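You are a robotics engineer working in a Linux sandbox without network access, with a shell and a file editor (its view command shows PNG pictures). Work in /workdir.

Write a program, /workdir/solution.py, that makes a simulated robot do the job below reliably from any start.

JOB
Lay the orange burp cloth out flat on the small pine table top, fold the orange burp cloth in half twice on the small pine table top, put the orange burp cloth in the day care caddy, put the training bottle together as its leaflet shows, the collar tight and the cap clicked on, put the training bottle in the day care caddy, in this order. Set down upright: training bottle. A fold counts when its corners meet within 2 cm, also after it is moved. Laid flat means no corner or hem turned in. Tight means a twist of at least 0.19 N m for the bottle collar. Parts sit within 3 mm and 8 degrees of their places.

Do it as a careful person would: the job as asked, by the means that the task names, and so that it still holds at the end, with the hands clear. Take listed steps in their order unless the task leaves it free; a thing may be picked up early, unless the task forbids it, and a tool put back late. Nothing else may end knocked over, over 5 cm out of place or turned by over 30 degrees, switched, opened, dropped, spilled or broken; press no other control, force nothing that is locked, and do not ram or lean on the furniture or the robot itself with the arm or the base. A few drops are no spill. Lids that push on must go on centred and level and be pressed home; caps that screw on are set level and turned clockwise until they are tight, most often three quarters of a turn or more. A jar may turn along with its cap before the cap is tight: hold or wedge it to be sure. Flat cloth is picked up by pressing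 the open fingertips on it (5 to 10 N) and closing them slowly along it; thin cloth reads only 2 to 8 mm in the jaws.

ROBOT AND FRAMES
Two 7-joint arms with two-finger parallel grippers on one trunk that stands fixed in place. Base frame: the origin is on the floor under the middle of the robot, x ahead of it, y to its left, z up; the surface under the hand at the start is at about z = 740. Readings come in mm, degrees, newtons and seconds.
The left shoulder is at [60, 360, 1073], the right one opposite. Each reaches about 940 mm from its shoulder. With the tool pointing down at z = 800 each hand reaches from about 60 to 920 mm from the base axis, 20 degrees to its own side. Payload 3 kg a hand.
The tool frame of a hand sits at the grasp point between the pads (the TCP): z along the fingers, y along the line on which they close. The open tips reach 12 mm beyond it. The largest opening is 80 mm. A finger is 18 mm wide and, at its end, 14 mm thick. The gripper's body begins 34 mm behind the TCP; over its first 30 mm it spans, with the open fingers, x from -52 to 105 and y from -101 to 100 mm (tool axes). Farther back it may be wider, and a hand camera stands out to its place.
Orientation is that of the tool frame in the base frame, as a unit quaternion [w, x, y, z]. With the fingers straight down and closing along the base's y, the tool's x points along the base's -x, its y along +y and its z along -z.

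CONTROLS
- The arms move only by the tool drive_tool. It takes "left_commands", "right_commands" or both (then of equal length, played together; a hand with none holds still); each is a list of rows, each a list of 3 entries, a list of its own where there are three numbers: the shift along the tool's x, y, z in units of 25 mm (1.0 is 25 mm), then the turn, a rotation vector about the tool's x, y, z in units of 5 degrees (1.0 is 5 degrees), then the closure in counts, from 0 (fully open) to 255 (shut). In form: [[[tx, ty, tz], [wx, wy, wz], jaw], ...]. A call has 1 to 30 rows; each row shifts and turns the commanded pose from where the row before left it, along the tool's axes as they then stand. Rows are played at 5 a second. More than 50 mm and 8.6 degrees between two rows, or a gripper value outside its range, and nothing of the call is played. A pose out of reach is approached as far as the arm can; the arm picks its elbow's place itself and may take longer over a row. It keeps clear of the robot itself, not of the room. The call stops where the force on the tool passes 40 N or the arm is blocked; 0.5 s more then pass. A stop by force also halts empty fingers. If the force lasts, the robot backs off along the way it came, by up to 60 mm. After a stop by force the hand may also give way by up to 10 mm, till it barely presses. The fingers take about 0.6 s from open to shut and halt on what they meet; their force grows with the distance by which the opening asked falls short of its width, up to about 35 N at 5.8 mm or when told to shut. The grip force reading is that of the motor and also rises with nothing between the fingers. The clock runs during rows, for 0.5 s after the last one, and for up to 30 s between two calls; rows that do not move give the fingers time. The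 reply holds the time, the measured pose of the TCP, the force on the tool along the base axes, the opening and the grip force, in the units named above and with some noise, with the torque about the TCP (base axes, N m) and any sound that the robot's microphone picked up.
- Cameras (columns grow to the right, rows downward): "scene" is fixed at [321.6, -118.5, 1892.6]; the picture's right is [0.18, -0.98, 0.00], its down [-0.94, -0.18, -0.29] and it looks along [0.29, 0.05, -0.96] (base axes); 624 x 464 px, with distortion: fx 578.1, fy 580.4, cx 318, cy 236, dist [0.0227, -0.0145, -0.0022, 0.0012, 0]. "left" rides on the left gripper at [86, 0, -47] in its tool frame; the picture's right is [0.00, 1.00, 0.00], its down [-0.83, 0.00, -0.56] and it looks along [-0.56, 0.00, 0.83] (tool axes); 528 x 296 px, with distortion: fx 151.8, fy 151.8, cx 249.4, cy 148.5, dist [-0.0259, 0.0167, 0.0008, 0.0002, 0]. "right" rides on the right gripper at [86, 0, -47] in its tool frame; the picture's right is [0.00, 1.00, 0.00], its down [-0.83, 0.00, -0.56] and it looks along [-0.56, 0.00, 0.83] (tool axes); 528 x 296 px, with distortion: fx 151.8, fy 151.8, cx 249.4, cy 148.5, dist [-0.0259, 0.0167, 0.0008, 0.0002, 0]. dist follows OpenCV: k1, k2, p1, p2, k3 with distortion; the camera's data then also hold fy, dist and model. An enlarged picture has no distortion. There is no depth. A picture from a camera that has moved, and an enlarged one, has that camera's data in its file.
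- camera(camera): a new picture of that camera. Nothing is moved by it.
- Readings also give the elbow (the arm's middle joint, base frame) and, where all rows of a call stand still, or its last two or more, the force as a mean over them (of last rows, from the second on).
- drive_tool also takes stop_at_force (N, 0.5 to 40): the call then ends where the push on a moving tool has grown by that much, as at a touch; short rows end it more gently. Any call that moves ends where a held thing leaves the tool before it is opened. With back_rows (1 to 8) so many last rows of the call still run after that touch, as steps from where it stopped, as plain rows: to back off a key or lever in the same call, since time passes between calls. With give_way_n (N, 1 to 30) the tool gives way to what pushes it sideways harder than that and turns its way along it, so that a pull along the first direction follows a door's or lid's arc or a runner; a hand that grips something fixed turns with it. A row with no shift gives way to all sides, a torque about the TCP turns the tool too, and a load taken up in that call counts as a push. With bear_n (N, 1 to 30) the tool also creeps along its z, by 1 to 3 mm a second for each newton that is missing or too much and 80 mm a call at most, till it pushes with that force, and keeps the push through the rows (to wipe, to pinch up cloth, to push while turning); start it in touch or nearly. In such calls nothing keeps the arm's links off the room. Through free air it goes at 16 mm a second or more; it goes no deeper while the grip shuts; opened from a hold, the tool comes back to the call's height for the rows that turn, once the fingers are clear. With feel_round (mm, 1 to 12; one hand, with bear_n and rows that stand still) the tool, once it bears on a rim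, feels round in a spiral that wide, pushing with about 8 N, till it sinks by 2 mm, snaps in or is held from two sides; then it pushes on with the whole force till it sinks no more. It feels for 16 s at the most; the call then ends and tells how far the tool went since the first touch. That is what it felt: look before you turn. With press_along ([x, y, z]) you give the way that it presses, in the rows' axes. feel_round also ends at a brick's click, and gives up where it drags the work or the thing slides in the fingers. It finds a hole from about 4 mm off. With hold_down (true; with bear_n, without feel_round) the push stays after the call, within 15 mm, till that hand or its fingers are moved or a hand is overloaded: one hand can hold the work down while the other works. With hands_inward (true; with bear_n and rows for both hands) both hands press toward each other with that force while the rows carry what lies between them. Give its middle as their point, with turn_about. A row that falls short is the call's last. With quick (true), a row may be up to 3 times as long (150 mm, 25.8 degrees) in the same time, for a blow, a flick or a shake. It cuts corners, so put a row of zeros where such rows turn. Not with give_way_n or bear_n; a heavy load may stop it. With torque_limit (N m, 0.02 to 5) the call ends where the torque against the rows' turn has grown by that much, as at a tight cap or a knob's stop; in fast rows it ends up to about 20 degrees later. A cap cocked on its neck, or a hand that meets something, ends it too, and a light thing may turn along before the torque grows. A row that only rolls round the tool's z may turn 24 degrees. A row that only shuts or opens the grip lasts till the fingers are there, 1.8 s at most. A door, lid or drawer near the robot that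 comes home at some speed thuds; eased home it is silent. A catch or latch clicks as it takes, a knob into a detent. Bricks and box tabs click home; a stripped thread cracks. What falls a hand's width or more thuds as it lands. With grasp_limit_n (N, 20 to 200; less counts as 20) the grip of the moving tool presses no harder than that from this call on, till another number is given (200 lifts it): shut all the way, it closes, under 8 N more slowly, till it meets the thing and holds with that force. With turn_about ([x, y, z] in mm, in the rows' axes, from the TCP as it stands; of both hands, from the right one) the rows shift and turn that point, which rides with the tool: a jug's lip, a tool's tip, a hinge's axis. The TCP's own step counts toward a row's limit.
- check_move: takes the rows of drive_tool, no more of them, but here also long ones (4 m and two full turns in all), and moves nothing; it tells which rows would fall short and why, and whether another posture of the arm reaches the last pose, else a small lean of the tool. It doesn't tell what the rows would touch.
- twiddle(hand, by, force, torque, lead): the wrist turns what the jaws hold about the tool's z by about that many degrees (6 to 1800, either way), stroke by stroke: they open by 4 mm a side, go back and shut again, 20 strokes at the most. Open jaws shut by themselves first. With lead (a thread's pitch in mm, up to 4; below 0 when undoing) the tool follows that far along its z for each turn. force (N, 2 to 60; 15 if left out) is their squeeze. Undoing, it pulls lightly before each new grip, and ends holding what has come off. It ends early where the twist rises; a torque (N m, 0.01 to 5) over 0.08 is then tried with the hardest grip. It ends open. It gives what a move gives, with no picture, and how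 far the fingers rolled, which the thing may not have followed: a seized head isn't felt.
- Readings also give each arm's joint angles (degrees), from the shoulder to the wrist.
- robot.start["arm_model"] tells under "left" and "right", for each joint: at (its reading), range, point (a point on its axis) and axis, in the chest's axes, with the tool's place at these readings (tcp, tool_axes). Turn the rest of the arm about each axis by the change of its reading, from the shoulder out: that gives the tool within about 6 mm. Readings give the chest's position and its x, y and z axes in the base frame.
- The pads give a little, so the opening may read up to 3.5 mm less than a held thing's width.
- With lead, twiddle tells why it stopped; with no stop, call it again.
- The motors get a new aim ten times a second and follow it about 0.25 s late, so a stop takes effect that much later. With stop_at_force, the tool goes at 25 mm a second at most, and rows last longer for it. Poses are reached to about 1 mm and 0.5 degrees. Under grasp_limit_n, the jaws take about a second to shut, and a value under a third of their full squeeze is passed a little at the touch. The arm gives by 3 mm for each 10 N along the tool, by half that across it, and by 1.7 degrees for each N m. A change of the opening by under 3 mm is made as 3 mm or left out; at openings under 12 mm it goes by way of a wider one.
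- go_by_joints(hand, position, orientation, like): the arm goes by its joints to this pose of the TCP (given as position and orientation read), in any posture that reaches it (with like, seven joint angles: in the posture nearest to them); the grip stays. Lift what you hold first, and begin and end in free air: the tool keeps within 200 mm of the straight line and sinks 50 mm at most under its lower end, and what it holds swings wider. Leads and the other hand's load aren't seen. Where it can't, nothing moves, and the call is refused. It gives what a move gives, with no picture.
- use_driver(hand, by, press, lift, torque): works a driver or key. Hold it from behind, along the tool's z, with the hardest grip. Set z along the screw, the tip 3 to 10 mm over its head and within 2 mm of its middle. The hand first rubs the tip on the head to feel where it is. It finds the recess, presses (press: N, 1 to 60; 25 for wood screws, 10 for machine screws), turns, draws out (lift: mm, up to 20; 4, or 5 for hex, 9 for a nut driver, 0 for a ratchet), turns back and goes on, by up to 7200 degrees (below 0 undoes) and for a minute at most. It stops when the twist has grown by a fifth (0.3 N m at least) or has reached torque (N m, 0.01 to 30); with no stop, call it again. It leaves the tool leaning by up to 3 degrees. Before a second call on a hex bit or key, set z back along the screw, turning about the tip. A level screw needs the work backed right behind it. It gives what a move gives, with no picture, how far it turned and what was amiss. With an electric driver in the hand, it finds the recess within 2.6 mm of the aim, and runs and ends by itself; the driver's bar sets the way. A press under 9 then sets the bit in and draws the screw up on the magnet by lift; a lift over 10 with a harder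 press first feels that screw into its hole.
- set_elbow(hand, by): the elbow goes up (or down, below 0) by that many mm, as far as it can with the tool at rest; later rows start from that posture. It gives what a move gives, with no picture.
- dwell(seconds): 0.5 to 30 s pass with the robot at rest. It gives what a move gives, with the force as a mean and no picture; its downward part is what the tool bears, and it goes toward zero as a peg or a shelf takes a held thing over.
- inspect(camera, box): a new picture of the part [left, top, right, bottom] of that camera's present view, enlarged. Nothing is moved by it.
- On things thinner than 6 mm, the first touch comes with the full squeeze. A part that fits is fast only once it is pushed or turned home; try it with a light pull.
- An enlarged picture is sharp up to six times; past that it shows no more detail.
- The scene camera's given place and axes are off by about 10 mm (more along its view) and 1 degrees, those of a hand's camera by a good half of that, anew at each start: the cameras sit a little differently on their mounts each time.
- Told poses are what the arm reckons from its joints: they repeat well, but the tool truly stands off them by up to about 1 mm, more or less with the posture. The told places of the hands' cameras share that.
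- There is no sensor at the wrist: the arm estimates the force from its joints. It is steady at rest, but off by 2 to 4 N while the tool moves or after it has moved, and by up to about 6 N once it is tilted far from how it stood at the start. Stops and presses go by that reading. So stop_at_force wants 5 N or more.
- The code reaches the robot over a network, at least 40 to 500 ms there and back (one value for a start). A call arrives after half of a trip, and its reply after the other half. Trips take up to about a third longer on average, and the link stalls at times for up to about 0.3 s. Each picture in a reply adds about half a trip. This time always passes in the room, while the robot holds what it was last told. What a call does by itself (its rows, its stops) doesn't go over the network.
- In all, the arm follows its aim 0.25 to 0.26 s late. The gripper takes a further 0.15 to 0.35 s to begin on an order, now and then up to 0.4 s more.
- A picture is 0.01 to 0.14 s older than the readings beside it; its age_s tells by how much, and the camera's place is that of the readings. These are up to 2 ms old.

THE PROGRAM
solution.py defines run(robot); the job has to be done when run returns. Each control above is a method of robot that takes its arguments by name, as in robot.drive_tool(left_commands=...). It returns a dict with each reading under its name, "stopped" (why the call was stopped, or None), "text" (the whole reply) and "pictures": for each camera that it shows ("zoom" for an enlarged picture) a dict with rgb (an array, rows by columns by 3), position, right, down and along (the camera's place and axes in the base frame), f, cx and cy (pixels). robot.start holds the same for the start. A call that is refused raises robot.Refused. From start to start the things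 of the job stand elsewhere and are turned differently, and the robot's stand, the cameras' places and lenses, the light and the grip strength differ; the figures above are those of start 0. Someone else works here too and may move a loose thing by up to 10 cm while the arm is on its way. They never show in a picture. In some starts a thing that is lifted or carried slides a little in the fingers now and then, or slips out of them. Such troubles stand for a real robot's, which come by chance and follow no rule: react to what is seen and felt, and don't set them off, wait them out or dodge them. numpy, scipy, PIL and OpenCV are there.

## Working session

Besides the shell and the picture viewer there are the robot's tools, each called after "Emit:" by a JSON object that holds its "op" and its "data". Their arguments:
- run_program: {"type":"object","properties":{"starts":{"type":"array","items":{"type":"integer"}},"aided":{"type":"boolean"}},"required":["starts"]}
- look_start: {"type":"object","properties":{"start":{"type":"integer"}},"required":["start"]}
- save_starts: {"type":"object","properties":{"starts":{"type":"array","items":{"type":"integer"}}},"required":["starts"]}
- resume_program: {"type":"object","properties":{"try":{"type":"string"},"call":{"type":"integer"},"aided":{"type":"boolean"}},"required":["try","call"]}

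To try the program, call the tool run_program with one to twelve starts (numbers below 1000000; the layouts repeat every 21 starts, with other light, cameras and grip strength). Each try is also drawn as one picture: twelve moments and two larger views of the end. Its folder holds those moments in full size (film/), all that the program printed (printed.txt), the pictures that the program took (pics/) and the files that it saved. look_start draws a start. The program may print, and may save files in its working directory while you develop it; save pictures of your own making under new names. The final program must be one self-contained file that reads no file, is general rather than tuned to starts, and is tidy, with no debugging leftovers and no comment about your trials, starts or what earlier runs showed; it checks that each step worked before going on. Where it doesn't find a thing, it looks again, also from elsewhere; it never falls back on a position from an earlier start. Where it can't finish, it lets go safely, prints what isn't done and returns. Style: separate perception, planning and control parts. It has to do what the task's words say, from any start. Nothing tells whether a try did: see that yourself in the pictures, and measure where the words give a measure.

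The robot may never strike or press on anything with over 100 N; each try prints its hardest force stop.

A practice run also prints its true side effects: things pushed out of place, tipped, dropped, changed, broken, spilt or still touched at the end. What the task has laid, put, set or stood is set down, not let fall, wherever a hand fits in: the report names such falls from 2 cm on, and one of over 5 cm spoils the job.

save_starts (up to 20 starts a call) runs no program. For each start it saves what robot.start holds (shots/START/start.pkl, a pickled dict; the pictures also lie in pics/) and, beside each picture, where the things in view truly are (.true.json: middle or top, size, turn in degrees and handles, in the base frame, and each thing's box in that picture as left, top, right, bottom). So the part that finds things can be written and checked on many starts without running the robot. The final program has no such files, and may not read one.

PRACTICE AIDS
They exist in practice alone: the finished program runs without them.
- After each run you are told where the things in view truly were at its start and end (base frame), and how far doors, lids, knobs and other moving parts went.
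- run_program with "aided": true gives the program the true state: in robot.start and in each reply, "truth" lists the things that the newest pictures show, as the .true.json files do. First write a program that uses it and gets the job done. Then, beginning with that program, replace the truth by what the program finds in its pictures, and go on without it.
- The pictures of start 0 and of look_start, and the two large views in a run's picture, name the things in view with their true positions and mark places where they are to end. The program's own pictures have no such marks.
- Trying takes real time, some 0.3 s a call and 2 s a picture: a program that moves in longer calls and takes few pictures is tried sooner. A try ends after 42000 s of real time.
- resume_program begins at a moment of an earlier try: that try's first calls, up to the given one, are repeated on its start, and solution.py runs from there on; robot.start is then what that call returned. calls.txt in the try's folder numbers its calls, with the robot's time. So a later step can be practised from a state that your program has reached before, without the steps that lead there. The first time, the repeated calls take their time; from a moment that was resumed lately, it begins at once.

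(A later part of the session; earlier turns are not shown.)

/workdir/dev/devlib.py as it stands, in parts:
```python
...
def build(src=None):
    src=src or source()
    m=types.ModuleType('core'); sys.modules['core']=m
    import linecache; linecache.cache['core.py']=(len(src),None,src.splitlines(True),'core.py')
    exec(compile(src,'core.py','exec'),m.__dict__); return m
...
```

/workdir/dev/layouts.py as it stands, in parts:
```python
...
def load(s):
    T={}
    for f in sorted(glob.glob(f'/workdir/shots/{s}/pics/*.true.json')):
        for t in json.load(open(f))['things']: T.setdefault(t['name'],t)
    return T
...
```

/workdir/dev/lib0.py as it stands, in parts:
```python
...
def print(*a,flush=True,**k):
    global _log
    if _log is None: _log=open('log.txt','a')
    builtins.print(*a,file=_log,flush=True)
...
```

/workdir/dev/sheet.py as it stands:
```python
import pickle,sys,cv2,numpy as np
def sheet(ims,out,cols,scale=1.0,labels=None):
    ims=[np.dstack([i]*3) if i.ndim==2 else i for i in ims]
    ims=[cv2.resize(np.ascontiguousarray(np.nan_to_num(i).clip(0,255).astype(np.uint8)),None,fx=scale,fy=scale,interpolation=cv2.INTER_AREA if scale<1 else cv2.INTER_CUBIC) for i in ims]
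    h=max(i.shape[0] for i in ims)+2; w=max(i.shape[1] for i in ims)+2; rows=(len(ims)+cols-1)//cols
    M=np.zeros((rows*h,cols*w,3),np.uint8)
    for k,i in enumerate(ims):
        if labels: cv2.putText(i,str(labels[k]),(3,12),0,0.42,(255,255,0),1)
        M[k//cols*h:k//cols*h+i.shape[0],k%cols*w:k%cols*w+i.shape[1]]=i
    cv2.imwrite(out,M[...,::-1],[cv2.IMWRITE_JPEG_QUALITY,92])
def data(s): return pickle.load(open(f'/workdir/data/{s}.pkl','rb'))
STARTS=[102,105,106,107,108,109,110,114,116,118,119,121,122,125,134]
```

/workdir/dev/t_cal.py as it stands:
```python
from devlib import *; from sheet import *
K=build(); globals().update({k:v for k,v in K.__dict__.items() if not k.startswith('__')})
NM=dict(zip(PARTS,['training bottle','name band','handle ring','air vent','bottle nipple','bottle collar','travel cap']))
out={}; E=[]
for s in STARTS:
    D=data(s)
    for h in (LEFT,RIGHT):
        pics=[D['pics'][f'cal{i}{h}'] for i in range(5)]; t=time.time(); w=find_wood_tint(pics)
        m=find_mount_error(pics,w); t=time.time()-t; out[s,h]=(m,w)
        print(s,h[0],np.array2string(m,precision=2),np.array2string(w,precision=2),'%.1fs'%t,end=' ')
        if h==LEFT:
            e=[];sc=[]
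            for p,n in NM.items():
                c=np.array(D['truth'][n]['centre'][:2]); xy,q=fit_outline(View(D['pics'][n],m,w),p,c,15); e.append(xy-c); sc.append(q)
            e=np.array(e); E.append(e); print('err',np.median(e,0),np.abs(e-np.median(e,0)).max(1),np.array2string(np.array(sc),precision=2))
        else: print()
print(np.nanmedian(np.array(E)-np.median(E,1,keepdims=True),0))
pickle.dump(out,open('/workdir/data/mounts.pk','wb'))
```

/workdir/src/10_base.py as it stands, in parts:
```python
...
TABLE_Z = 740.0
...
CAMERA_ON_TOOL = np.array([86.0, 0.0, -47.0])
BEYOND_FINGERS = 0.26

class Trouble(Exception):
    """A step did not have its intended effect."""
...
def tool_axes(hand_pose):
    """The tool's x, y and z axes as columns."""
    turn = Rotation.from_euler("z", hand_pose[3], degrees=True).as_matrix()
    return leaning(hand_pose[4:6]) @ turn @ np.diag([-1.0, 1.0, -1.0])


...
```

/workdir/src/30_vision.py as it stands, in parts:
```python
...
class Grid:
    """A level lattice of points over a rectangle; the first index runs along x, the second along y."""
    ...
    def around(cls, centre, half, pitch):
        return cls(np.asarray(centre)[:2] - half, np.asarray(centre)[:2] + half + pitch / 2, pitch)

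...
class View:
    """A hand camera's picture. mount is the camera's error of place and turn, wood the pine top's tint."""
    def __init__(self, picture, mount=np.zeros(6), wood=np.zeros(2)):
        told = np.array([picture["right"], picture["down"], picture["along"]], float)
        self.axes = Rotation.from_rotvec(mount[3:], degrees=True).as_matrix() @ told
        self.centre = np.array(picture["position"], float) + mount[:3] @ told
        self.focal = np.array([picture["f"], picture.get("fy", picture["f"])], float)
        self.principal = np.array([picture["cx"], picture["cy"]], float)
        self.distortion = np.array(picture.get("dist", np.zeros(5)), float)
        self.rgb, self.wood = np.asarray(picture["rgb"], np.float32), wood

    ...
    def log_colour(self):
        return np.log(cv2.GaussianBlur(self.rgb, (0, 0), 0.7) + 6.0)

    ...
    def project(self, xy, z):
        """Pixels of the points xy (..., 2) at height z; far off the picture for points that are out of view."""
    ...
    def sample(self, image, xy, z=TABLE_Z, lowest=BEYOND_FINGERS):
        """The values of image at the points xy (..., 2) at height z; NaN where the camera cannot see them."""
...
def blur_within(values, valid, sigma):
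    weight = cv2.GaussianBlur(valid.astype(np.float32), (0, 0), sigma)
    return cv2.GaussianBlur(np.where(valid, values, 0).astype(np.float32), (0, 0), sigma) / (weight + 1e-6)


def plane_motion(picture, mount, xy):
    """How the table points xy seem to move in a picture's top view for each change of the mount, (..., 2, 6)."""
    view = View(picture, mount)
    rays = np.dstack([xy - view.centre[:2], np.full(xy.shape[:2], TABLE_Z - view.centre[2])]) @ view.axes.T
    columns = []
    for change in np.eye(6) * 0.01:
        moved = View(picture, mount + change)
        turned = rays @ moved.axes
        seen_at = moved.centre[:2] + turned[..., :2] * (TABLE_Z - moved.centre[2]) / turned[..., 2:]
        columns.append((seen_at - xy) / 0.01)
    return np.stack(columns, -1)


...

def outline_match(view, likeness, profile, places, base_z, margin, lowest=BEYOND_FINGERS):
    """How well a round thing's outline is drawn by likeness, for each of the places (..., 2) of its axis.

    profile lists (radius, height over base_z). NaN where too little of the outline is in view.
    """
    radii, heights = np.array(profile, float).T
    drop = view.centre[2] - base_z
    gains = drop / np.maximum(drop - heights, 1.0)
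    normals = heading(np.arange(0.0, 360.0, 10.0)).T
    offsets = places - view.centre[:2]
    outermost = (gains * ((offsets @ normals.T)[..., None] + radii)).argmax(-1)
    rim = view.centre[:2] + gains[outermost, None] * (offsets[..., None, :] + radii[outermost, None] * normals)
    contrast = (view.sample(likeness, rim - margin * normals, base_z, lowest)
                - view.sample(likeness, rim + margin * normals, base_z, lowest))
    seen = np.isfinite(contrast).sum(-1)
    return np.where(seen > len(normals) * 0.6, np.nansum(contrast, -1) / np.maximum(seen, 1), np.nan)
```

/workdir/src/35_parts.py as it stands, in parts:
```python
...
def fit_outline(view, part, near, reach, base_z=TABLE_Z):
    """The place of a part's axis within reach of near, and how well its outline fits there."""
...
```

View /workdir/view/a.jpg

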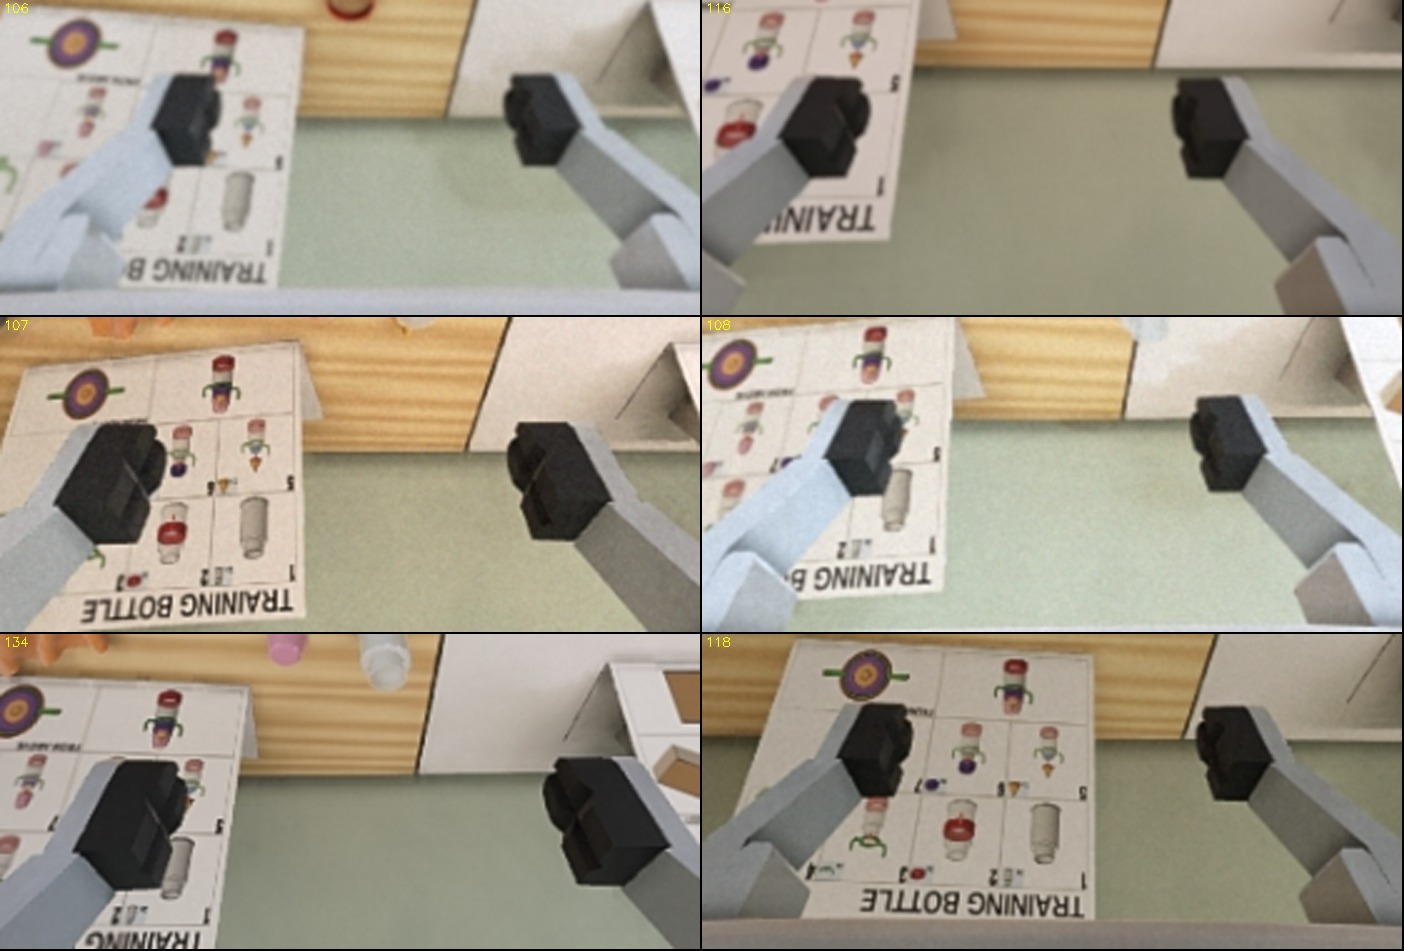

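```bash
cd /workdir; python3 - <<'E'
import re
s=open('src/30_vision.py').read()
s=s.replace('''        self.centre = np.array(picture["position"], float) + mount[:3] @ told
''','''        self.centre = np.array(picture["position"], float) + PADS_IN_CAMERA @ told - (PADS_IN_CAMERA + mount[:3]) @ self.axes
''')
a=s.index('def plane_motion'); b=s.index('def outline_match')
s=s[:a]+'''def find_mount_shift(pictures):
    """How far the black finger pads stand off their usual place before the camera, in pictures of the open hand."""
    top, left = int(pictures[0]["cy"]) + 15, int(pictures[0]["cx"]) - 135
    bright = np.max([np.mean(p["rgb"], axis=2) for p in pictures], axis=0)[top:top + 115, left:left + 270]
    dark = ndimage.binary_opening(bright < 0.47 * np.median(bright), iterations=2)
    blobs = sorted(cv2.findContours(dark.astype(np.uint8), cv2.RETR_EXTERNAL, cv2.CHAIN_APPROX_NONE)[0],
                   key=cv2.contourArea)[-2:]
    if len(blobs) < 2 or cv2.contourArea(blobs[0]) < 350:
        raise Trouble("a hand camera does not see its finger pads")
    moments = [cv2.moments(cv2.convexHull(blob)) for blob in blobs]
    pixels = np.array([[m["m10"] / m["m00"] + left, m["m01"] / m["m00"] + top] for m in moments])
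    view = View(pictures[0])
    slopes = cv2.undistortPoints((pixels - view.principal)[:, None] / view.focal, np.eye(3), view.distortion)[:, 0]
    depth = PAD_SPACING / np.linalg.norm(slopes[0] - slopes[1])
    return depth * np.append(slopes.mean(0), 1.0) - PADS_IN_CAMERA


def plane_motion(picture, xy):
    """How the table points xy seem to move for each degree that the camera is turned on its mount, (..., 2, 3)."""
    view = View(picture)
    rays = np.dstack([xy - view.centre[:2], np.full(xy.shape[:2], TABLE_Z - view.centre[2])]) @ view.axes.T
    columns = []
    for change in np.eye(6)[3:] * 0.1:
        moved = View(picture, change)
        turned = rays @ moved.axes
        seen_at = moved.centre[:2] + turned[..., :2] * (TABLE_Z - moved.centre[2]) / turned[..., 2:]
        columns.append((seen_at - xy) / 0.1)
    return np.stack(columns, -1)


def find_mount_error(pictures, wood):
    """How the camera really sits on its hand; its turn is the one at which the table looks alike from all poses."""
    views = [View(picture, wood=wood) for picture in pictures]
    grid = Grid.around(views[0].centre + [100, 0, 0], 360, 3.0)
    motions = [plane_motion(picture, grid.xy) for picture in pictures]
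    prior = np.eye(3) / 0.6 ** 2
    mount = np.append(find_mount_shift(pictures), np.zeros(3))
    for sigma in (4, 4, 4, 2, 2, 2, 1, 1, 1, 1):
        details, slopes, usable = [], [], []
        for picture, view in zip(pictures, views):
            planes = View(picture, mount).sample(np.dstack([view.tint, view.log_colour[..., 1]]), grid.xy)
            wooden = np.linalg.norm(planes[..., :2], axis=2) < 0.17
            if sigma > 2:
                valid, values = np.isfinite(planes[..., 0]), wooden * 0.3
                near_wood = cv2.GaussianBlur(wooden.astype(np.float32), (0, 0), 3 * sigma) > 0.6
            else:
                valid, values = ndimage.binary_erosion(wooden, iterations=2), planes[..., 2]
                near_wood = valid
            details.append(blur_within(values, valid, sigma) - blur_within(values, valid, 3 * sigma))
            slopes.append(np.stack(np.gradient(details[-1], grid.pitch), -1))
            usable.append(ndimage.binary_erosion(valid, iterations=2 * sigma) & near_wood)
        normal, pull = np.zeros((3, 3)), np.zeros(3)
        for a, b in combinations(range(len(pictures)), 2):
            both = usable[a] & usable[b]
            if both.sum() < 100:
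                continue
            miss = (details[a] - details[b])[both]
            change = np.einsum("ni,nij->nj", (slopes[a] + slopes[b])[both] / 2, motions[a][both] - motions[b][both])
            weight = 1 / (miss ** 2 + 4 * np.median(miss ** 2) + 1e-9) / (4 * sigma ** 2)
            normal += change.T @ (change * weight[:, None])
            pull += change.T @ (miss * weight)
        mount[3:] += np.linalg.solve(normal + prior, pull - prior @ mount[3:])
    return mount


'''+s[b:]
open('src/30_vision.py','w').write(s)
s=open('src/10_base.py').read()
s=s.replace('BEYOND_FINGERS','PADS_IN_CAMERA, PAD_SPACING = np.array([0.0, 39.5, 85.0]), 87.6\nBEYOND_FINGERS')
open('src/10_base.py','w').write(s)
E
cd dev; sed -i "s/np.abs(e-np.median(e,0)).max(1),np.array2string(np.array(sc),precision=2)//" t_cal.py;  python3 t_cal.py | grep -v ' r '
```

```text
102 l [-3.65 -2.8  -3.73  0.32 -0.23 -0.33] [ 0.19 -0.38] 0.6s err [1.1 0.9]
105 l [ 0.22  7.57 -4.49  0.68 -0.03 -0.58] [ 0.17 -0.34] 0.5s err [-1.9  1.3]
106 l [ 3.59  3.37  9.06  0.61 -0.26 -0.37] [ 0.15 -0.3 ] 0.5s err [-2.4  3.2]
107 l [ -3.01   3.8  -10.09   0.87  -0.46  -0.22] [ 0.22 -0.33] 0.5s err [-0.4 -0.6]
108 l [-1.37  4.58  6.83  0.65 -0.53 -0.42] [ 0.14 -0.3 ] 0.5s err [-0.2  2.3]
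109 l [-3.78  4.11 11.96  0.49 -0.18 -0.12] [ 0.21 -0.41] 0.5s err [-1.7 -0.2]
110 l [ 3.14  1.99  7.57  1.06  0.29 -0.26] [ 0.18 -0.35] 0.5s err [-0.4  3.2]
114 l [-4.89  1.81  0.61  0.52 -0.39 -0.12] [ 0.2  -0.34] 0.5s err [-1.1  1.7]
116 l [-8.06  2.01  2.02  0.75 -0.4   0.18] [ 0.2  -0.34] 0.5s err [-3.2  1.7]
118 l [0.73 2.46 8.24 0.21 0.06 0.09] [ 0.17 -0.36] 0.5s err [-1.5  2.2]
119 l [ 2.9  -0.98 10.64  0.93 -0.27  0.22] [ 0.21 -0.36] 0.5s err [-1.9 -0.4]
121 l [ 0.69 -2.38 -1.52  0.34 -0.15  0.25] [ 0.17 -0.32] 0.5s err [-1.7  0.9]
122 l [-4.61  0.36 -3.28  0.76 -0.47  0.07] [ 0.13 -0.34] 0.5s err [0.6 0.9]
125 l [ 4.57  2.16 -4.89  0.22  0.06 -0.21] [ 0.15 -0.35] 0.5s err [0.6 0.9]
134 l [  3.47   6.04 -14.13   0.37  -0.66  -0.34] [ 0.19 -0.29] 0.5s err [-1.5  1.5]
[[ 0.2 -0.3]
 [-0.2  0. ]
 [ 0.   0. ]
 [ 0.1  0. ]
 [-0.2  0.1]
 [ 0.  -0.4]
 [-3.9  3.4]]
```

```bash
cd /workdir/dev; cat > t_true.py <<'E'
from devlib import *; from sheet import *
K=build(); globals().update({k:v for k,v in K.__dict__.items() if not k.startswith('__')})
NM=dict(zip(PARTS,['training bottle','name band','handle ring','air vent','bottle nipple','bottle collar','travel cap']))
M=pickle.load(open('/workdir/data/mounts.pk','rb')); out={}
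for s in STARTS:
    D=data(s)
    for h in (LEFT,):
        m,w=M[s,h]; obs=[]
        for k,pic in D['pics'].items():
            if pic['hand']!=h: continue
            v=View(pic,m,w)
            for p in (BAND,RING,VENT,COLLAR):
                c=np.array(D['truth'][NM[p]]['centre'][:2])
                if not np.isfinite(v.sample(v.rgb,c[None]+[[30,30],[-30,-30],[30,-30],[-30,30]])).all(): continue
                xy,q=fit_outline(v,p,c,12)
                if q>0.25:
                    z=740+p.profile[-1][1]/2; obs.append((pic,v.project(xy,z),c,z,k+':'+p.name[-4:]+' %.2f'%q))
        def f(mm):
            o=[]
            for pic,px,c,z,g in obs:
                v=View(pic,mm[:6]); v.focal=v.focal*(1+(mm[6] if len(mm)>6 else 0)/100); o.append((v.project(c,z)-px)/v.focal[0]*np.linalg.norm(v.centre-[*c,z]))
            return np.r_[np.concatenate(o)/0.5,mm/[6,6,6,.6,.6,.6,3][:len(mm)]]
        for x0 in (m,np.r_[m,0]):
            r=optimize.least_squares(f,x0,loss='soft_l1'); sd=np.sqrt(np.diag(np.linalg.inv(r.jac.T@r.jac)))
            print(s,h[0],len(obs),np.array2string(r.x,precision=2),'med %.2f'%(np.median(np.abs(r.fun[:-7]))*.5),'sd',np.array2string(sd,precision=1),'est-true',np.array2string(m-r.x[:6],precision=2)); out[s,h]=r.x
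        if s==116:
            for o,e in zip(obs,r.fun[:-7].reshape(-1,2)): print('    ',o[-1],e*.5)
pickle.dump(out,open('/workdir/data/true_mounts.pk','wb'))
E
python3 t_true.py
```

```text
102 l 27 [-3.18 -2.72 -3.09  0.29  0.07 -0.46] med 0.79 sd [0.4 0.4 0.3 0.1 0.  0. ] est-true [-0.47 -0.08 -0.64  0.03 -0.3   0.13]
102 l 27 [-3.22 -2.81 -0.75  0.28  0.07 -0.45  0.68] med 0.74 sd [0.4 0.4 2.5 0.1 0.  0.  0.7] est-true [-0.43  0.01 -2.99  0.04 -0.3   0.13]
105 l 31 [-0.34  5.18 -4.38  0.23 -0.02 -0.77] med 0.45 sd [0.5 0.5 0.5 0.1 0.1 0.1] est-true [ 0.56  2.39 -0.11  0.45 -0.01  0.19]
105 l 31 [ -0.72   4.93 -14.32   0.14   0.02  -0.73  -2.9 ] med 0.43 sd [0.5 0.4 2.2 0.1 0.1 0.  0.6] est-true [ 0.95  2.64  9.83  0.54 -0.05  0.15]
106 l 22 [ 4.49 -1.89  6.75 -0.22 -0.65 -0.02] med 0.60 sd [0.5 0.6 0.5 0.1 0.1 0. ] est-true [-0.9   5.26  2.31  0.83  0.39 -0.35]
106 l 22 [ 4.11 -1.39  0.27 -0.12 -0.59 -0.01 -1.94] med 0.48 sd [0.4 0.5 2.6 0.1 0.1 0.  0.8] est-true [-0.52  4.76  8.79  0.72  0.33 -0.37]
107 l 30 [-4.3   2.61 -9.31  0.54 -0.41  0.17] med 0.64 sd [0.4 0.5 0.5 0.1 0.1 0. ] est-true [ 1.29  1.19 -0.78  0.33 -0.05 -0.39]
107 l 30 [-4.32  2.25 -3.64  0.48 -0.4   0.16  1.73] med 0.69 sd [0.4 0.5 3.1 0.1 0.1 0.1 0.9] est-true [ 1.32  1.55 -6.45  0.39 -0.06 -0.38]
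108 l 25 [ 0.7   2.4   6.1   0.3  -0.79 -0.49] med 0.33 sd [0.4 0.5 0.5 0.1 0.1 0.1] est-true [-2.07  2.18  0.73  0.35  0.25  0.07]
108 l 25 [ 0.72  2.48  4.96  0.32 -0.79 -0.49 -0.32] med 0.31 sd [0.4 0.5 3.3 0.1 0.1 0.1 0.9] est-true [-2.09  2.1   1.86  0.34  0.26  0.07]
109 l 28 [-5.74  1.5  11.42 -0.25 -0.04  0.05] med 0.51 sd [0.5 0.5 0.4 0.1 0.1 0.1] est-true [ 1.96  2.62  0.54  0.75 -0.14 -0.17]
109 l 28 [-5.72  1.44 12.81 -0.26 -0.04  0.05  0.37] med 0.50 sd [0.5 0.5 3.7 0.1 0.1 0.1 1. ] est-true [ 1.94  2.67 -0.85  0.75 -0.13 -0.17]
110 l 29 [ 5.66 -0.82  7.13  0.79  0.   -0.2 ] med 0.32 sd [0.3 0.4 0.3 0.1 0.  0. ] est-true [-2.52  2.81  0.44  0.27  0.29 -0.06]
110 l 29 [ 5.66 -0.83  7.29  0.79  0.   -0.2   0.05] med 0.34 sd [0.3 0.4 1.5 0.1 0.  0.  0.4] est-true [-2.52  2.82  0.28  0.27  0.29 -0.06]
114 l 33 [-4.67 -0.44 -0.87  0.24 -0.41 -0.09] med 0.34 sd [0.4 0.4 0.4 0.1 0.1 0. ] est-true [-0.21  2.25  1.48  0.28  0.02 -0.03]
114 l 33 [-4.68 -0.41 -1.27  0.24 -0.41 -0.09 -0.12] med 0.35 sd [0.4 0.5 3.2 0.1 0.1 0.  0.9] est-true [-0.2   2.23  1.89  0.28  0.02 -0.03]
116 l 30 [-8.36 -2.32 -2.03 -0.11 -0.57 -0.04] med 1.15 sd [0.5 0.5 0.6 0.1 0.1 0.1] est-true [0.3  4.33 4.05 0.86 0.16 0.22]
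116 l 30 [ -8.15  -1.22 -13.59   0.14  -0.71  -0.01  -3.84] med 0.97 sd [0.4 0.5 1.7 0.1 0.1 0.1 0.5] est-true [ 0.09  3.22 15.61  0.61  0.31  0.19]
     cal0left:band 0.38 [-2.1  4.2]
     cal0left:ring 0.45 [-2.4  4.9]
     cal1left:ring 0.45 [1.2 2.2]
     cal2left:band 0.36 [-1.5  4.5]
     cal2left:llar 0.26 [-3.8  2.6]
     cal3left:band 0.42 [-6.1  3.5]
     cal3left:ring 0.42 [-6.4  3.2]
     cal4left:ring 0.61 [-1.7  0.2]
     cal4left:llar 0.28 [-2.6  1. ]
     parts0:band 0.39 [ 1. -1.]
     parts0:ring 0.40 [ 1.5 -0.8]
     parts0:llar 0.25 [0.7 0.4]
     partsz0:band 0.64 [ 0.3 -1. ]
     partsz0:ring 0.62 [ 1.2 -0.9]
     partsz0:vent 0.31 [ 0.1 -0.8]
     partsz0:llar 0.36 [ 1.3 -1.4]
     parts1:band 0.35 [ 1.3 -0.8]
     parts1:ring 0.45 [ 0.8 -0.7]
     parts1:vent 0.25 [ 1.6 -1.1]
     partsz1:band 0.56 [ 1.1 -0.9]
     partsz1:ring 0.65 [ 0.1 -0.7]
     partsz1:vent 0.48 [-0.7 -1.3]
     partsz1:llar 0.26 [-0.8 -1.3]
     training bottle:ring 0.67 [-0.4  1.8]
     name band:band 0.80 [0.1 0.5]
     handle ring:ring 0.77 [0.3 0. ]
     handle ring:vent 0.60 [ 0.9 -0.3]
     air vent:vent 0.82 [-0.2  0.1]
     air vent:llar 0.56 [0. 1.]
     bottle collar:llar 0.51 [-0.4  0.7]
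118 l 28 [ 1.02 -0.95  5.62 -0.32 -0.18  0.52] med 0.37 sd [0.4 0.4 0.4 0.1 0.1 0. ] est-true [-0.29  3.4   2.62  0.53  0.23 -0.43]
118 l 28 [ 1.04 -1.    6.39 -0.33 -0.18  0.52  0.22] med 0.35 sd [0.4 0.5 4.1 0.1 0.1 0.  1.2] est-true [-0.31  3.46  1.85  0.55  0.23 -0.43]
119 l 30 [-0.07 -3.65  9.1   0.15  0.24  0.1 ] med 0.56 sd [0.4 0.5 0.5 0.1 0.1 0.1] est-true [ 2.98  2.67  1.55  0.78 -0.51  0.13]
119 l 30 [-0.31 -3.24  4.38  0.23  0.29  0.1  -1.31] med 0.58 sd [0.5 0.6 4.6 0.1 0.1 0.1 1.3] est-true [ 3.21  2.26  6.27  0.69 -0.56  0.13]
121 l 34 [-0.65 -4.85 -2.4  -0.14  0.04  0.14] med 0.42 sd [0.4 0.4 0.3 0.1 0.1 0. ] est-true [ 1.34  2.47  0.88  0.48 -0.19  0.12]
121 l 34 [-0.7  -4.86 -3.65 -0.15  0.05  0.14 -0.35] med 0.36 sd [0.4 0.4 1.9 0.1 0.1 0.  0.5] est-true [ 1.39  2.48  2.13  0.49 -0.2   0.11]
122 l 34 [-4.14 -1.14 -3.14  0.41 -0.52  0.35] med 0.58 sd [0.4 0.5 0.6 0.1 0.1 0. ] est-true [-0.47  1.5  -0.14  0.35  0.05 -0.28]
122 l 34 [-3.86 -1.68  3.88  0.3  -0.56  0.34  2.22] med 0.48 sd [0.4 0.4 2.  0.1 0.1 0.  0.6] est-true [-0.75  2.04 -7.16  0.46  0.09 -0.26]
125 l 30 [ 5.12  1.72 -5.39  0.02  0.15 -0.08] med 0.44 sd [0.4 0.4 0.5 0.1 0.1 0. ] est-true [-0.55  0.44  0.5   0.2  -0.09 -0.13]
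125 l 30 [ 5.2   1.65 -1.84  0.    0.14 -0.08  1.11] med 0.40 sd [0.4 0.4 2.2 0.1 0.1 0.  0.7] est-true [-0.63  0.51 -3.06  0.21 -0.08 -0.12]
134 l 32 [  3.62   3.68 -14.14   0.08  -0.8   -0.13] med 0.61 sd [0.6 0.5 0.6 0.1 0.1 0.1] est-true [-0.15  2.36  0.01  0.29  0.14 -0.21]
134 l 32 [  3.71   3.55 -10.81   0.07  -0.8   -0.15   1.03] med 0.63 sd [0.6 0.5 3.3 0.1 0.1 0.1 1. ] est-true [-0.24  2.49 -3.32  0.31  0.14 -0.19]
```

```bash
cd /workdir/dev; python3 - <<'E'
from sheet import *
np.set_printoptions(precision=2,suppress=True,linewidth=200)
for s in (116,110):
    P=data(s)['pics']
    for k in P:
        if P[k]['hand']=='left': p=P[k]; print(s,k,np.array(p['position']),np.array(p['along']),p['pose'],{a:p[a] for a in p if a not in('rgb','position','right','down','along','pose','hand','dist','model','fy')})
E
ls ../runs | tail -16; d=$(ls -d ../runs/*start116); head -12 $d/calls.log; cat $d/pics/002_left.json 2>/dev/null | head -40
```

```text
116 cal0left [ 467.8  209.9 1129.2] [ 0.21 -0.   -0.98] [ 531.5   209.2  1053.5    -0.12   22.15   -0.02] {'f': 151.8, 'cx': 249.4, 'cy': 148.5, 'age_s': 0.023}
116 cal1left [ 468.6  210.7 1130.1] [ 0.12 -0.17 -0.98] [ 506.2   159.9  1054.9   -55.22   12.31  -18.02] {'f': 151.8, 'cx': 249.4, 'cy': 148.5, 'age_s': 0.045}
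116 cal2left [ 468.6  209.6 1130.1] [ 0.56  0.01 -0.83] [ 556.    210.1  1083.3     0.34    0.23   -0.11] {'f': 151.8, 'cx': 249.4, 'cy': 148.5, 'age_s': 0.046}
116 cal3left [ 467.5  210.5 1129.2] [ 0.12  0.17 -0.98] [ 504.7   261.3  1053.7    55.06   12.43   18.04] {'f': 151.8, 'cx': 249.4, 'cy': 148.5, 'age_s': 0.044}
116 cal4left [ 398.5  210.1 1040.3] [ 0.41 -0.   -0.91] [476.8  209.6  979.2    0.     9.87   0.11] {'f': 151.8, 'cx': 249.4, 'cy': 148.5, 'age_s': 0.023}
116 parts0 [ 418.6  207.7 1119.2] [-0.   -0.25 -0.97] [ 420.6   143.   1046.    -89.92    0.01  -19.87] {'f': 151.8, 'cx': 249.4, 'cy': 148.5, 'age_s': 0.043}
116 partsz0 [ 418.6  207.9 1119.2] [-0.   -0.25 -0.97] [ 420.6   143.   1046.    -89.92    0.01  -19.87] {'f': 247.3, 'cx': 263.2, 'cy': 244.7, 'age_s': 0.038}
116 parts1 [ 588.   208.7 1119.8] [-0.   -0.25 -0.97] [ 590.1   144.6  1046.1   -89.75    0.21  -19.87] {'f': 151.8, 'cx': 249.4, 'cy': 148.5, 'age_s': 0.035}
116 partsz1 [ 588.3  208.  1119.2] [-0.   -0.25 -0.97] [ 590.1   144.6  1046.1   -89.75    0.21  -19.87] {'f': 247.3, 'cx': 263.2, 'cy': 244.7, 'age_s': 0.026}
116 training bottle [248.  436.9 978.3] [ 0.39 -0.4  -0.83] [309.8  375.5  931.3  -45.65   0.02  -0.26] {'f': 440.9, 'cx': 246.0, 'cy': 204.2, 'age_s': 0.031}
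116 name band [538.9 145.8 947.5] [ 0.4  -0.39 -0.83] [601.8   85.8  900.6  -44.52   0.36  -0.02] {'f': 458.7, 'cx': 248.3, 'cy': 213.9, 'age_s': 0.049}
116 handle ring [243.1 286.7 944.3] [ 0.4  -0.4  -0.83] [305.7  225.9  897.9  -45.18  -0.51  -0.04] {'f': 440.8, 'cx': 247.5, 'cy': 204.2, 'age_s': 0.022}
116 air vent [336.  327.5 946. ] [ 0.4  -0.4  -0.83] [398.9  266.7  899.3  -44.77   0.15   0.06] {'f': 449.6, 'cx': 242.7, 'cy': 211.1, 'age_s': 0.045}
116 bottle nipple [407.9 230.2 946.9] [ 0.39 -0.4  -0.83] [470.4  169.   900.3  -45.03   0.09   0.21] {'f': 440.9, 'cx': 240.2, 'cy': 204.2, 'age_s': 0.038}
116 bottle collar [412.6 331.8 946.8] [ 0.4  -0.39 -0.83] [475.   270.9  900.1  -45.18  -0.13  -0.32] {'f': 451.1, 'cx': 244.1, 'cy': 209.9, 'age_s': 0.027}
116 travel cap [552.4 316.6 946.2] [ 0.4  -0.4  -0.83] [614.6  255.8  899.9  -45.03  -0.11   0.04] {'f': 436.6, 'cx': 243.3, 'cy': 199.1, 'age_s': 0.018}
110 cal0left [ 470.   211.7 1128.8] [ 0.21  0.   -0.98] [ 532.    210.1  1053.3    -0.12   21.9    -0.25] {'f': 151.8, 'cx': 249.4, 'cy': 148.5, 'age_s': 0.015}
110 cal1left [ 471.   211.3 1130.5] [ 0.12 -0.18 -0.98] [ 506.1   158.6  1055.1   -54.96   12.76  -17.94] {'f': 151.8, 'cx': 249.4, 'cy': 148.5, 'age_s': 0.028}
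110 cal2left [ 469.8  211.4 1129.4] [ 0.57  0.   -0.82] [ 555.7   210.   1083.3     0.34   -0.34   -0.12] {'f': 151.8, 'cx': 249.4, 'cy': 148.5, 'age_s': 0.018}
110 cal3left [ 470.6  213.  1129.8] [ 0.12  0.17 -0.98] [ 505.7   261.4  1053.9    54.85   12.93   18.14] {'f': 151.8, 'cx': 249.4, 'cy': 148.5, 'age_s': 0.031}
110 cal4left [ 400.6  211.9 1039.6] [ 0.41 -0.   -0.91] [477.   210.   978.7   -0.23  10.1    0.09] {'f': 151.8, 'cx': 249.4, 'cy': 148.5, 'age_s': 0.045}
110 parts0 [ 421.   209.7 1118.9] [-0.   -0.24 -0.97] [ 420.5   143.8  1045.4   -90.      0.16  -20.2 ] {'f': 151.8, 'cx': 249.4, 'cy': 148.5, 'age_s': 0.014}
110 partsz0 [ 421.1  209.4 1119. ] [-0.   -0.25 -0.97] [ 420.5   143.8  1045.4   -90.      0.16  -20.2 ] {'f': 247.3, 'cx': 263.2, 'cy': 244.7, 'age_s': 0.038}
110 parts1 [ 590.6  209.2 1120.7] [-0.   -0.24 -0.97] [ 590.6   143.2  1047.2   -89.84    0.19  -20.2 ] {'f': 151.8, 'cx': 249.4, 'cy': 148.5, 'age_s': 0.04}
110 partsz1 [ 590.5  209.1 1120.8] [-0.   -0.24 -0.97] [ 590.6   143.2  1047.2   -89.84    0.19  -20.2 ] {'f': 247.3, 'cx': 263.2, 'cy': 244.7, 'age_s': 0.03}
110 training bottle [413.2 355.7 975.6] [ 0.4  -0.4  -0.82] [474.   292.9  929.5  -45.03  -0.36   0.03] {'f': 438.4, 'cx': 243.2, 'cy': 203.9, 'age_s': 0.02}
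110 name band [541.1 131.5 946.7] [ 0.39 -0.4  -0.83] [601.1   68.8  899.8  -45.18   0.36  -0.03] {'f': 458.7, 'cx': 239.2, 'cy': 212.4, 'age_s': 0.018}
110 handle ring [270.5 260.6 944.2] [ 0.4  -0.4  -0.82] [330.8  198.2  897.7  -45.03  -0.27   0.24] {'f': 438.4, 'cx': 243.2, 'cy': 203.9, 'age_s': 0.019}
110 air vent [272.5 383.7 947.4] [ 0.4  -0.4  -0.83] [333.3  321.2  900.7  -44.77  -0.04  -0.11] {'f': 454.1, 'cx': 244.0, 'cy': 213.3, 'age_s': 0.028}
110 bottle nipple [400.3 235.7 946.8] [ 0.4  -0.4  -0.83] [460.7  172.9  899.9  -45.03   0.04   0.11] {'f': 438.2, 'cx': 240.3, 'cy': 203.8, 'age_s': 0.03}
110 bottle collar [623.1 352.5 947.2] [ 0.4  -0.4  -0.83] [683.2  290.2  900.4  -45.18   0.11  -0.04] {'f': 453.5, 'cx': 242.6, 'cy': 210.2, 'age_s': 0.032}
110 travel cap [620.1 267.4 946.6] [ 0.4  -0.4  -0.83] [680.2  204.7  899.9  -45.18  -0.04  -0.11] {'f': 435.8, 'cx': 241.8, 'cy': 201.9, 'age_s': 0.035}
079_start4
081_start102
081_start107
081_start121
082_start105
082_start106
082_start108
082_start109
082_start110
082_start114
082_start116
082_start118
082_start119
082_start122
082_start125
082_start134
1 None camera {'camera': 'scene'} 
2 1.4 drive_tool  l[2] [502.5, 230.5, 1090.3] F[-0.1, -0.4, -0.5] Tz-0.08 w79.9 g0.0 r[2] [596.6, -169.3, 1090.4] F[0.6, -0.2, -1.7] Tz-0.23 w79.9 g0.1 ["left joints allow a turn about the tool's z of: [230.0, -110.0]", "right joints allow a turn about the tool's z of: [90.0, -220.0]"]
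3 3.0 drive_tool  l[4] [531.5, 209.2, 1053.5] F[0.5, 0.0, 0.8] Tz0.02 w79.9 g0.2 r[4] [532.1, -189.5, 1053.7] F[0.4, 0.1, -2.1] Tz0.11 w79.9 g0.0 ["left joints allow a turn about the tool's z of: [220.0, -100.0]", "right joints allow a turn about the tool's z of: [100.0, -220.0]"]
4 None camera {'camera': 'left'} 
5 None camera {'camera': 'right'} 
6 6.8 drive_tool  l[11] [506.2, 159.9, 1054.9] F[-0.2, -0.8, 0.1] Tz0.07 w79.9 g0.0 r[11] [505.6, -241.1, 1053.9] F[1.6, 0.6, -1.0] Tz0.12 w79.9 g0.0 ["left joints allow a turn about the tool's z of: [180.0, -140.0]", "right joints allow a turn about the tool's z of: [60.0, -260.0]"]
7 None camera {'camera': 'left'} 
8 None camera {'camera': 'right'} 
9 10.4 drive_tool  l[11] [556.0, 210.1, 1083.3] F[-0.3, -2.2, -0.3] Tz0.15 w79.9 g0.1 r[11] [555.4, -189.9, 1083.5] F[0.2, -0.1, -1.5] Tz-0.15 w79.9 g0.0 ["left joints allow a turn about the tool's z of: [220.0, -100.0]", "right joints allow a turn about the tool's z of: [100.0, -220.0]"]
10 None camera {'camera': 'left'} 
11 None camera {'camera': 'right'} 
12 14.1 drive_tool  l[11] [504.7, 261.3, 1053.7] F[1.0, -1.0, -0.4] Tz0.05 w79.9 g0.1 r[11] [505.7, -138.8, 1054.1] F[-1.4, 0.2, 0.2] Tz-0.1 w79.9 g0.1 ["left joints allow a turn about the tool's z of: [260.0, -70.0]", "right joints allow a turn about the tool's z of: [140.0, -180.0]"]
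```

```bash
cd /workdir/dev; python3 - <<'E'
from devlib import *; from sheet import *
K=build(); globals().update({k:v for k,v in K.__dict__.items() if not k.startswith('__')})
np.set_printoptions(precision=2,suppress=True,linewidth=200)
N=np.array([[0,1,0],[-.829,0,-.559],[-.559,0,.829]])
for s in STARTS[:9]:
  P=data(s)['pics']
  for h in (LEFT,RIGHT):
    o=[]
    for k,p in P.items():
        if p['hand']==h:
            R=tool_axes(p['pose']); told=np.array([p['right'],p['down'],p['along']]); o.append(np.r_[R.T@(p['position']-p['pose'][:3]),Rotation.from_matrix(told@R@N.T).as_rotvec(degrees=True)])
    print(s,h[0],np.mean(o,0),np.std(o,0))
print(P['cal0left']['right'],P['cal0left']['position'])
E
```

```text
102 l [ 84.27   0.87 -46.79   0.25  -0.05   0.03] [0.49 1.15 0.25 0.05 0.05 0.03]
102 r [ 85.24  -0.06 -47.47   0.25  -0.02   0.07] [0.41 0.43 0.22 0.08 0.07 0.06]
105 l [ 85.96  -1.21 -46.96   0.28  -0.     0.09] [0.8  0.55 0.29 0.08 0.06 0.03]
105 r [ 86.14  -0.13 -47.17   0.22   0.05   0.05] [0.26 0.43 0.13 0.07 0.06 0.06]
106 l [ 86.83   0.21 -46.68   0.24   0.01  -0.02] [0.63 0.76 0.34 0.05 0.07 0.07]
106 r [ 86.09   0.32 -47.23   0.22   0.01  -0.05] [0.42 0.31 0.2  0.05 0.04 0.05]
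107 l [ 84.37  -0.76 -46.92   0.25   0.01  -0.11] [0.82 0.92 0.39 0.05 0.06 0.06]
107 r [ 85.41  -0.52 -47.17   0.24   0.05  -0.13] [0.48 0.37 0.49 0.03 0.03 0.06]
108 l [ 86.2    1.44 -46.63   0.25   0.11   0.08] [1.09 0.59 0.35 0.13 0.09 0.07]
108 r [ 85.43   0.54 -47.31   0.13   0.06   0.01] [0.44 0.36 0.21 0.09 0.1  0.05]
109 l [ 85.22  -1.   -47.     0.2   -0.04  -0.  ] [0.64 0.4  0.38 0.06 0.03 0.05]
109 r [ 86.07  -0.37 -47.22   0.27  -0.05  -0.  ] [0.32 0.4  0.18 0.05 0.05 0.07]
110 l [ 86.59   1.18 -46.62   0.27   0.02   0.05] [0.84 0.62 0.35 0.08 0.08 0.06]
110 r [ 85.94   0.5  -47.23   0.2    0.02   0.03] [0.44 0.43 0.31 0.03 0.05 0.05]
114 l [ 86.53  -0.74 -47.01   0.23  -0.09  -0.09] [0.44 0.7  0.28 0.13 0.07 0.08]
114 r [ 86.3    0.17 -47.08   0.31  -0.01  -0.06] [0.13 0.3  0.25 0.05 0.09 0.07]
116 l [ 86.74  -0.95 -46.69   0.16   0.04   0.05] [0.89 0.95 0.33 0.05 0.06 0.09]
116 r [ 86.32   0.12 -47.08   0.2   -0.04   0.03] [0.16 0.46 0.23 0.1  0.06 0.08]
[ 0.  1. -0.] [ 467.8  209.9 1129.2]
```

```bash
cd /workdir/dev; python3 - <<'E'
from devlib import *; from sheet import *
K=build(); globals().update({k:v for k,v in K.__dict__.items() if not k.startswith('__')})
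np.set_printoptions(precision=2,suppress=True,linewidth=200)
N=np.array([[0,1,0],[-.827,0,-.5623],[-.5623,0,.827]])
for s in (116,102,110):
  P=data(s)['pics']
  for k,p in P.items():
        if k[-1]!='z' and 'sz' not in k:
            R=tool_axes(p['pose']); told=np.array([p['right'],p['down'],p['along']]); print(s,k[:12].ljust(12),p['hand'][0],p['position']-p['pose'][:3]-R@[86,0,-47],Rotation.from_matrix(told.T@N@R.T).as_rotvec(degrees=True))
print(repr(P['cal1left']['right']),[float(x) for x in P['cal1left']['right']])
E
python3 -c "
import pickle
S=pickle.load(open('/workdir/shots/0/start.pkl','rb')); print(S['left_position'],S['left_orientation'],{k:v for k,v in S['pictures']['left'].items() if k!='rgb'}); print(S['arm_model']['left'])"
```

```text
116 cal0left     l [-1.76  0.55 -0.25] [-0.02  0.09  0.03]
116 cal0right    r [-0.36 -0.03  0.35] [0.02 0.05 0.05]
116 cal1left     l [-1.87 -0.32 -0.4 ] [0.   0.03 0.16]
116 cal1right    r [-0.66 -0.66  0.47] [-0.05  0.12  0.11]
116 cal2left     l [-1.59  0.11 -0.54] [0.06 0.12 0.01]
116 cal2right    r [-0.49  0.01  0.13] [ 0.05  0.15 -0.05]
116 cal3left     l [-1.42  0.14 -0.19] [ 0.03  0.1  -0.1 ]
116 cal3right    r [-0.63  0.02 -0.3 ] [ 0.14  0.06 -0.04]
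116 cal4left     l [-1.63  0.39  0.05] [-0.03  0.13  0.06]
116 cal4right    r [-0.31 -0.22  0.21] [-0.02  0.16  0.13]
116 caddy        r [-0.31  0.21  0.28] [0.02 0.06 0.1 ]
116 cloth        r [-0.59 -0.1  -0.01] [0.11 0.09 0.01]
116 parts0       l [-1.89 -0.2  -0.23] [0.03 0.12 0.14]
116 parts1       l [-1.95 -0.8   0.27] [ 0.    0.   -0.02]
116 training bot l [-1.69  0.12 -0.29] [-0.06  0.18  0.09]
116 name band    l [-1.88 -0.28 -0.51] [-0.02  0.05  0.  ]
116 handle ring  l [-1.56 -0.17 -0.09] [0.05 0.2  0.  ]
116 air vent     l [-1.97  0.18 -0.39] [0.05 0.1  0.05]
116 bottle nippl l [-1.79  0.19 -0.27] [-0.03  0.11 -0.1 ]
116 bottle colla l [-1.67  0.16 -0.5 ] [-0.    0.06 -0.  ]
116 travel cap   l [-1.33 -0.08 -0.54] [-0.07  0.08 -0.1 ]
102 cal0left     l [ 2.21 -0.27 -0.36] [ 0.06 -0.    0.03]
102 cal0right    r [ 1.06 -0.    0.41] [ 0.02 -0.2  -0.02]
102 cal1left     l [ 2.15 -0.62 -0.77] [-0.05 -0.03  0.07]
102 cal1right    r [ 1.01 -0.13  0.11] [-0.04 -0.01  0.17]
102 cal2left     l [ 2.22 -0.76 -0.22] [ 0.01 -0.12  0.04]
102 cal2right    r [0.9  0.04 0.53] [ 0.04 -0.1   0.02]
102 cal3left     l [ 1.98 -0.54 -0.53] [0.04 0.01 0.07]
102 cal3right    r [1.02 0.37 0.04] [-0.03 -0.13  0.  ]
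102 cal4left     l [ 2.08 -0.5  -0.45] [ 0.03 -0.08  0.09]
102 cal4right    r [ 0.99 -0.14 -0.09] [ 0.08 -0.05  0.17]
102 caddy        r [1.39 0.22 0.28] [0.03 0.05 0.08]
102 cloth        r [0.55 0.2  0.28] [-0.03 -0.05  0.07]
102 parts0       l [ 2.12 -0.8  -0.71] [0.04 0.04 0.04]
102 parts1       l [ 2.3  -1.02 -0.53] [ 0.01 -0.02  0.05]
102 training bot l [ 2.31 -0.69 -0.46] [ 0.08 -0.11  0.1 ]
102 name band    l [ 2.36 -0.87 -0.28] [-0.06 -0.11  0.04]
102 handle ring  l [ 1.92 -0.48 -0.21] [-0.07 -0.06  0.06]
102 air vent     l [ 2.18 -0.54 -0.65] [-0.03 -0.06  0.08]
102 bottle nippl l [ 2.18 -1.04 -0.25] [-0.01 -0.03  0.03]
102 bottle colla l [ 1.96 -0.76  0.08] [ 0.09 -0.07  0.01]
102 travel cap   l [ 2.12 -0.4  -0.5 ] [ 0.03 -0.09  0.06]
110 cal0left     l [ 0.26  1.7  -0.19] [-0.12  0.    0.03]
110 cal0right    r [-0.44  0.9   0.41] [-0.06  0.01  0.03]
110 cal1left     l [ 0.44  1.76 -0.41] [-0.1   0.05 -0.  ]
110 cal1right    r [0.19 0.81 0.01] [-0.06  0.01  0.07]
110 cal2left     l [ 0.38  2.01 -0.38] [-0.13  0.02 -0.07]
110 cal2right    r [ 0.01  0.8  -0.24] [-0.11  0.    0.04]
110 cal3left     l [ 0.34  2.18 -0.19] [-0.15  0.02  0.1 ]
110 cal3right    r [0.21 0.96 0.13] [-0.06  0.08 -0.05]
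110 cal4left     l [ 0.03  1.47 -0.45] [-0.01  0.    0.11]
110 cal4right    r [0.03 0.7  0.25] [-0.11  0.02  0.02]
110 caddy        r [0.08 0.81 0.54] [-0.02  0.03 -0.02]
110 cloth        r [ 0.27  0.58 -0.01] [-0.02  0.04  0.04]
110 parts0       l [ 0.33  1.42 -0.31] [-0.17 -0.09  0.02]
110 parts1       l [ 0.04  1.52 -0.31] [-0.14 -0.01 -0.04]
110 training bot l [ 0.28  1.94 -0.49] [-0.11 -0.05  0.09]
110 name band    l [ 0.32  1.72 -0.51] [-0.06 -0.03  0.15]
110 handle ring  l [0.7  1.37 0.04] [-0.1   0.07  0.08]
110 air vent     l [ 0.29  2.02 -0.37] [-0.06  0.03  0.04]
110 bottle nippl l [ 0.35  1.87 -0.03] [-0.09  0.08 -0.06]
110 bottle colla l [ 0.43  1.34 -0.36] [-0.06 -0.04  0.03]
110 travel cap   l [ 0.56  1.79 -0.37] [-0.1   0.08  0.02]
array([ 0.82,  0.57, -0.  ]) [0.8185, 0.5746, -0.0042]
[513.3, 231.3, 1077.0] [0.0, 0.0, 1.0, 0.0] {'position': array([ 426.8,  230. , 1123.7]), 'right': array([-1.4e-03,  1.0e+00, -3.0e-04]), 'down': array([0.8272, 0.0013, 0.5618]), 'along': array([ 5.618e-01,  5.000e-04, -8.272e-01]), 'f': 151.8, 'cx': 249.4, 'cy': 148.5, 'fy': 151.8, 'dist': array([-0.0259,  0.0167,  0.0008,  0.0002,  0.    ]), 'model': 'radial', 'age_s': 0.015}
{'at': [9.03, -13.29, 6.5, 132.41, 1.7, 60.82, 14.55], 'range': [[-164.0, 164.0], [-99.0, 99.0], [-164.0, 164.0], [6.0, 174.0], [-164.0, 164.0], [-33.0, 179.0], [-209.0, 119.0]], 'point': [[60.0, 360.0, 0.0], [60.0, 360.0, 0.0], [-11.7, 371.4, 307.5], [65.6, 349.7, 326.4], [428.4, 253.1, 211.0], [428.4, 253.1, 211.0], [513.6, 231.1, 104.0]], 'axis': [[0.0, 0.0, -1.0], [0.157, 0.9876, 0.0], [0.2269, -0.0361, -0.9732], [0.2648, 0.964, 0.026], [-0.845, 0.2189, 0.4878], [0.2508, 0.968, 0.0], [0.0004, -0.0001, 1.0]], 'slides': [False, False, False, False, False, False, False], 'tcp': [513.5, 231.1, 4.0],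 'tool_axes': [[-1.0, -0.0003, 0.0004], [-0.0003, 1.0, 0.0001], [-0.0004, 0.0001, -1.0]]}
```

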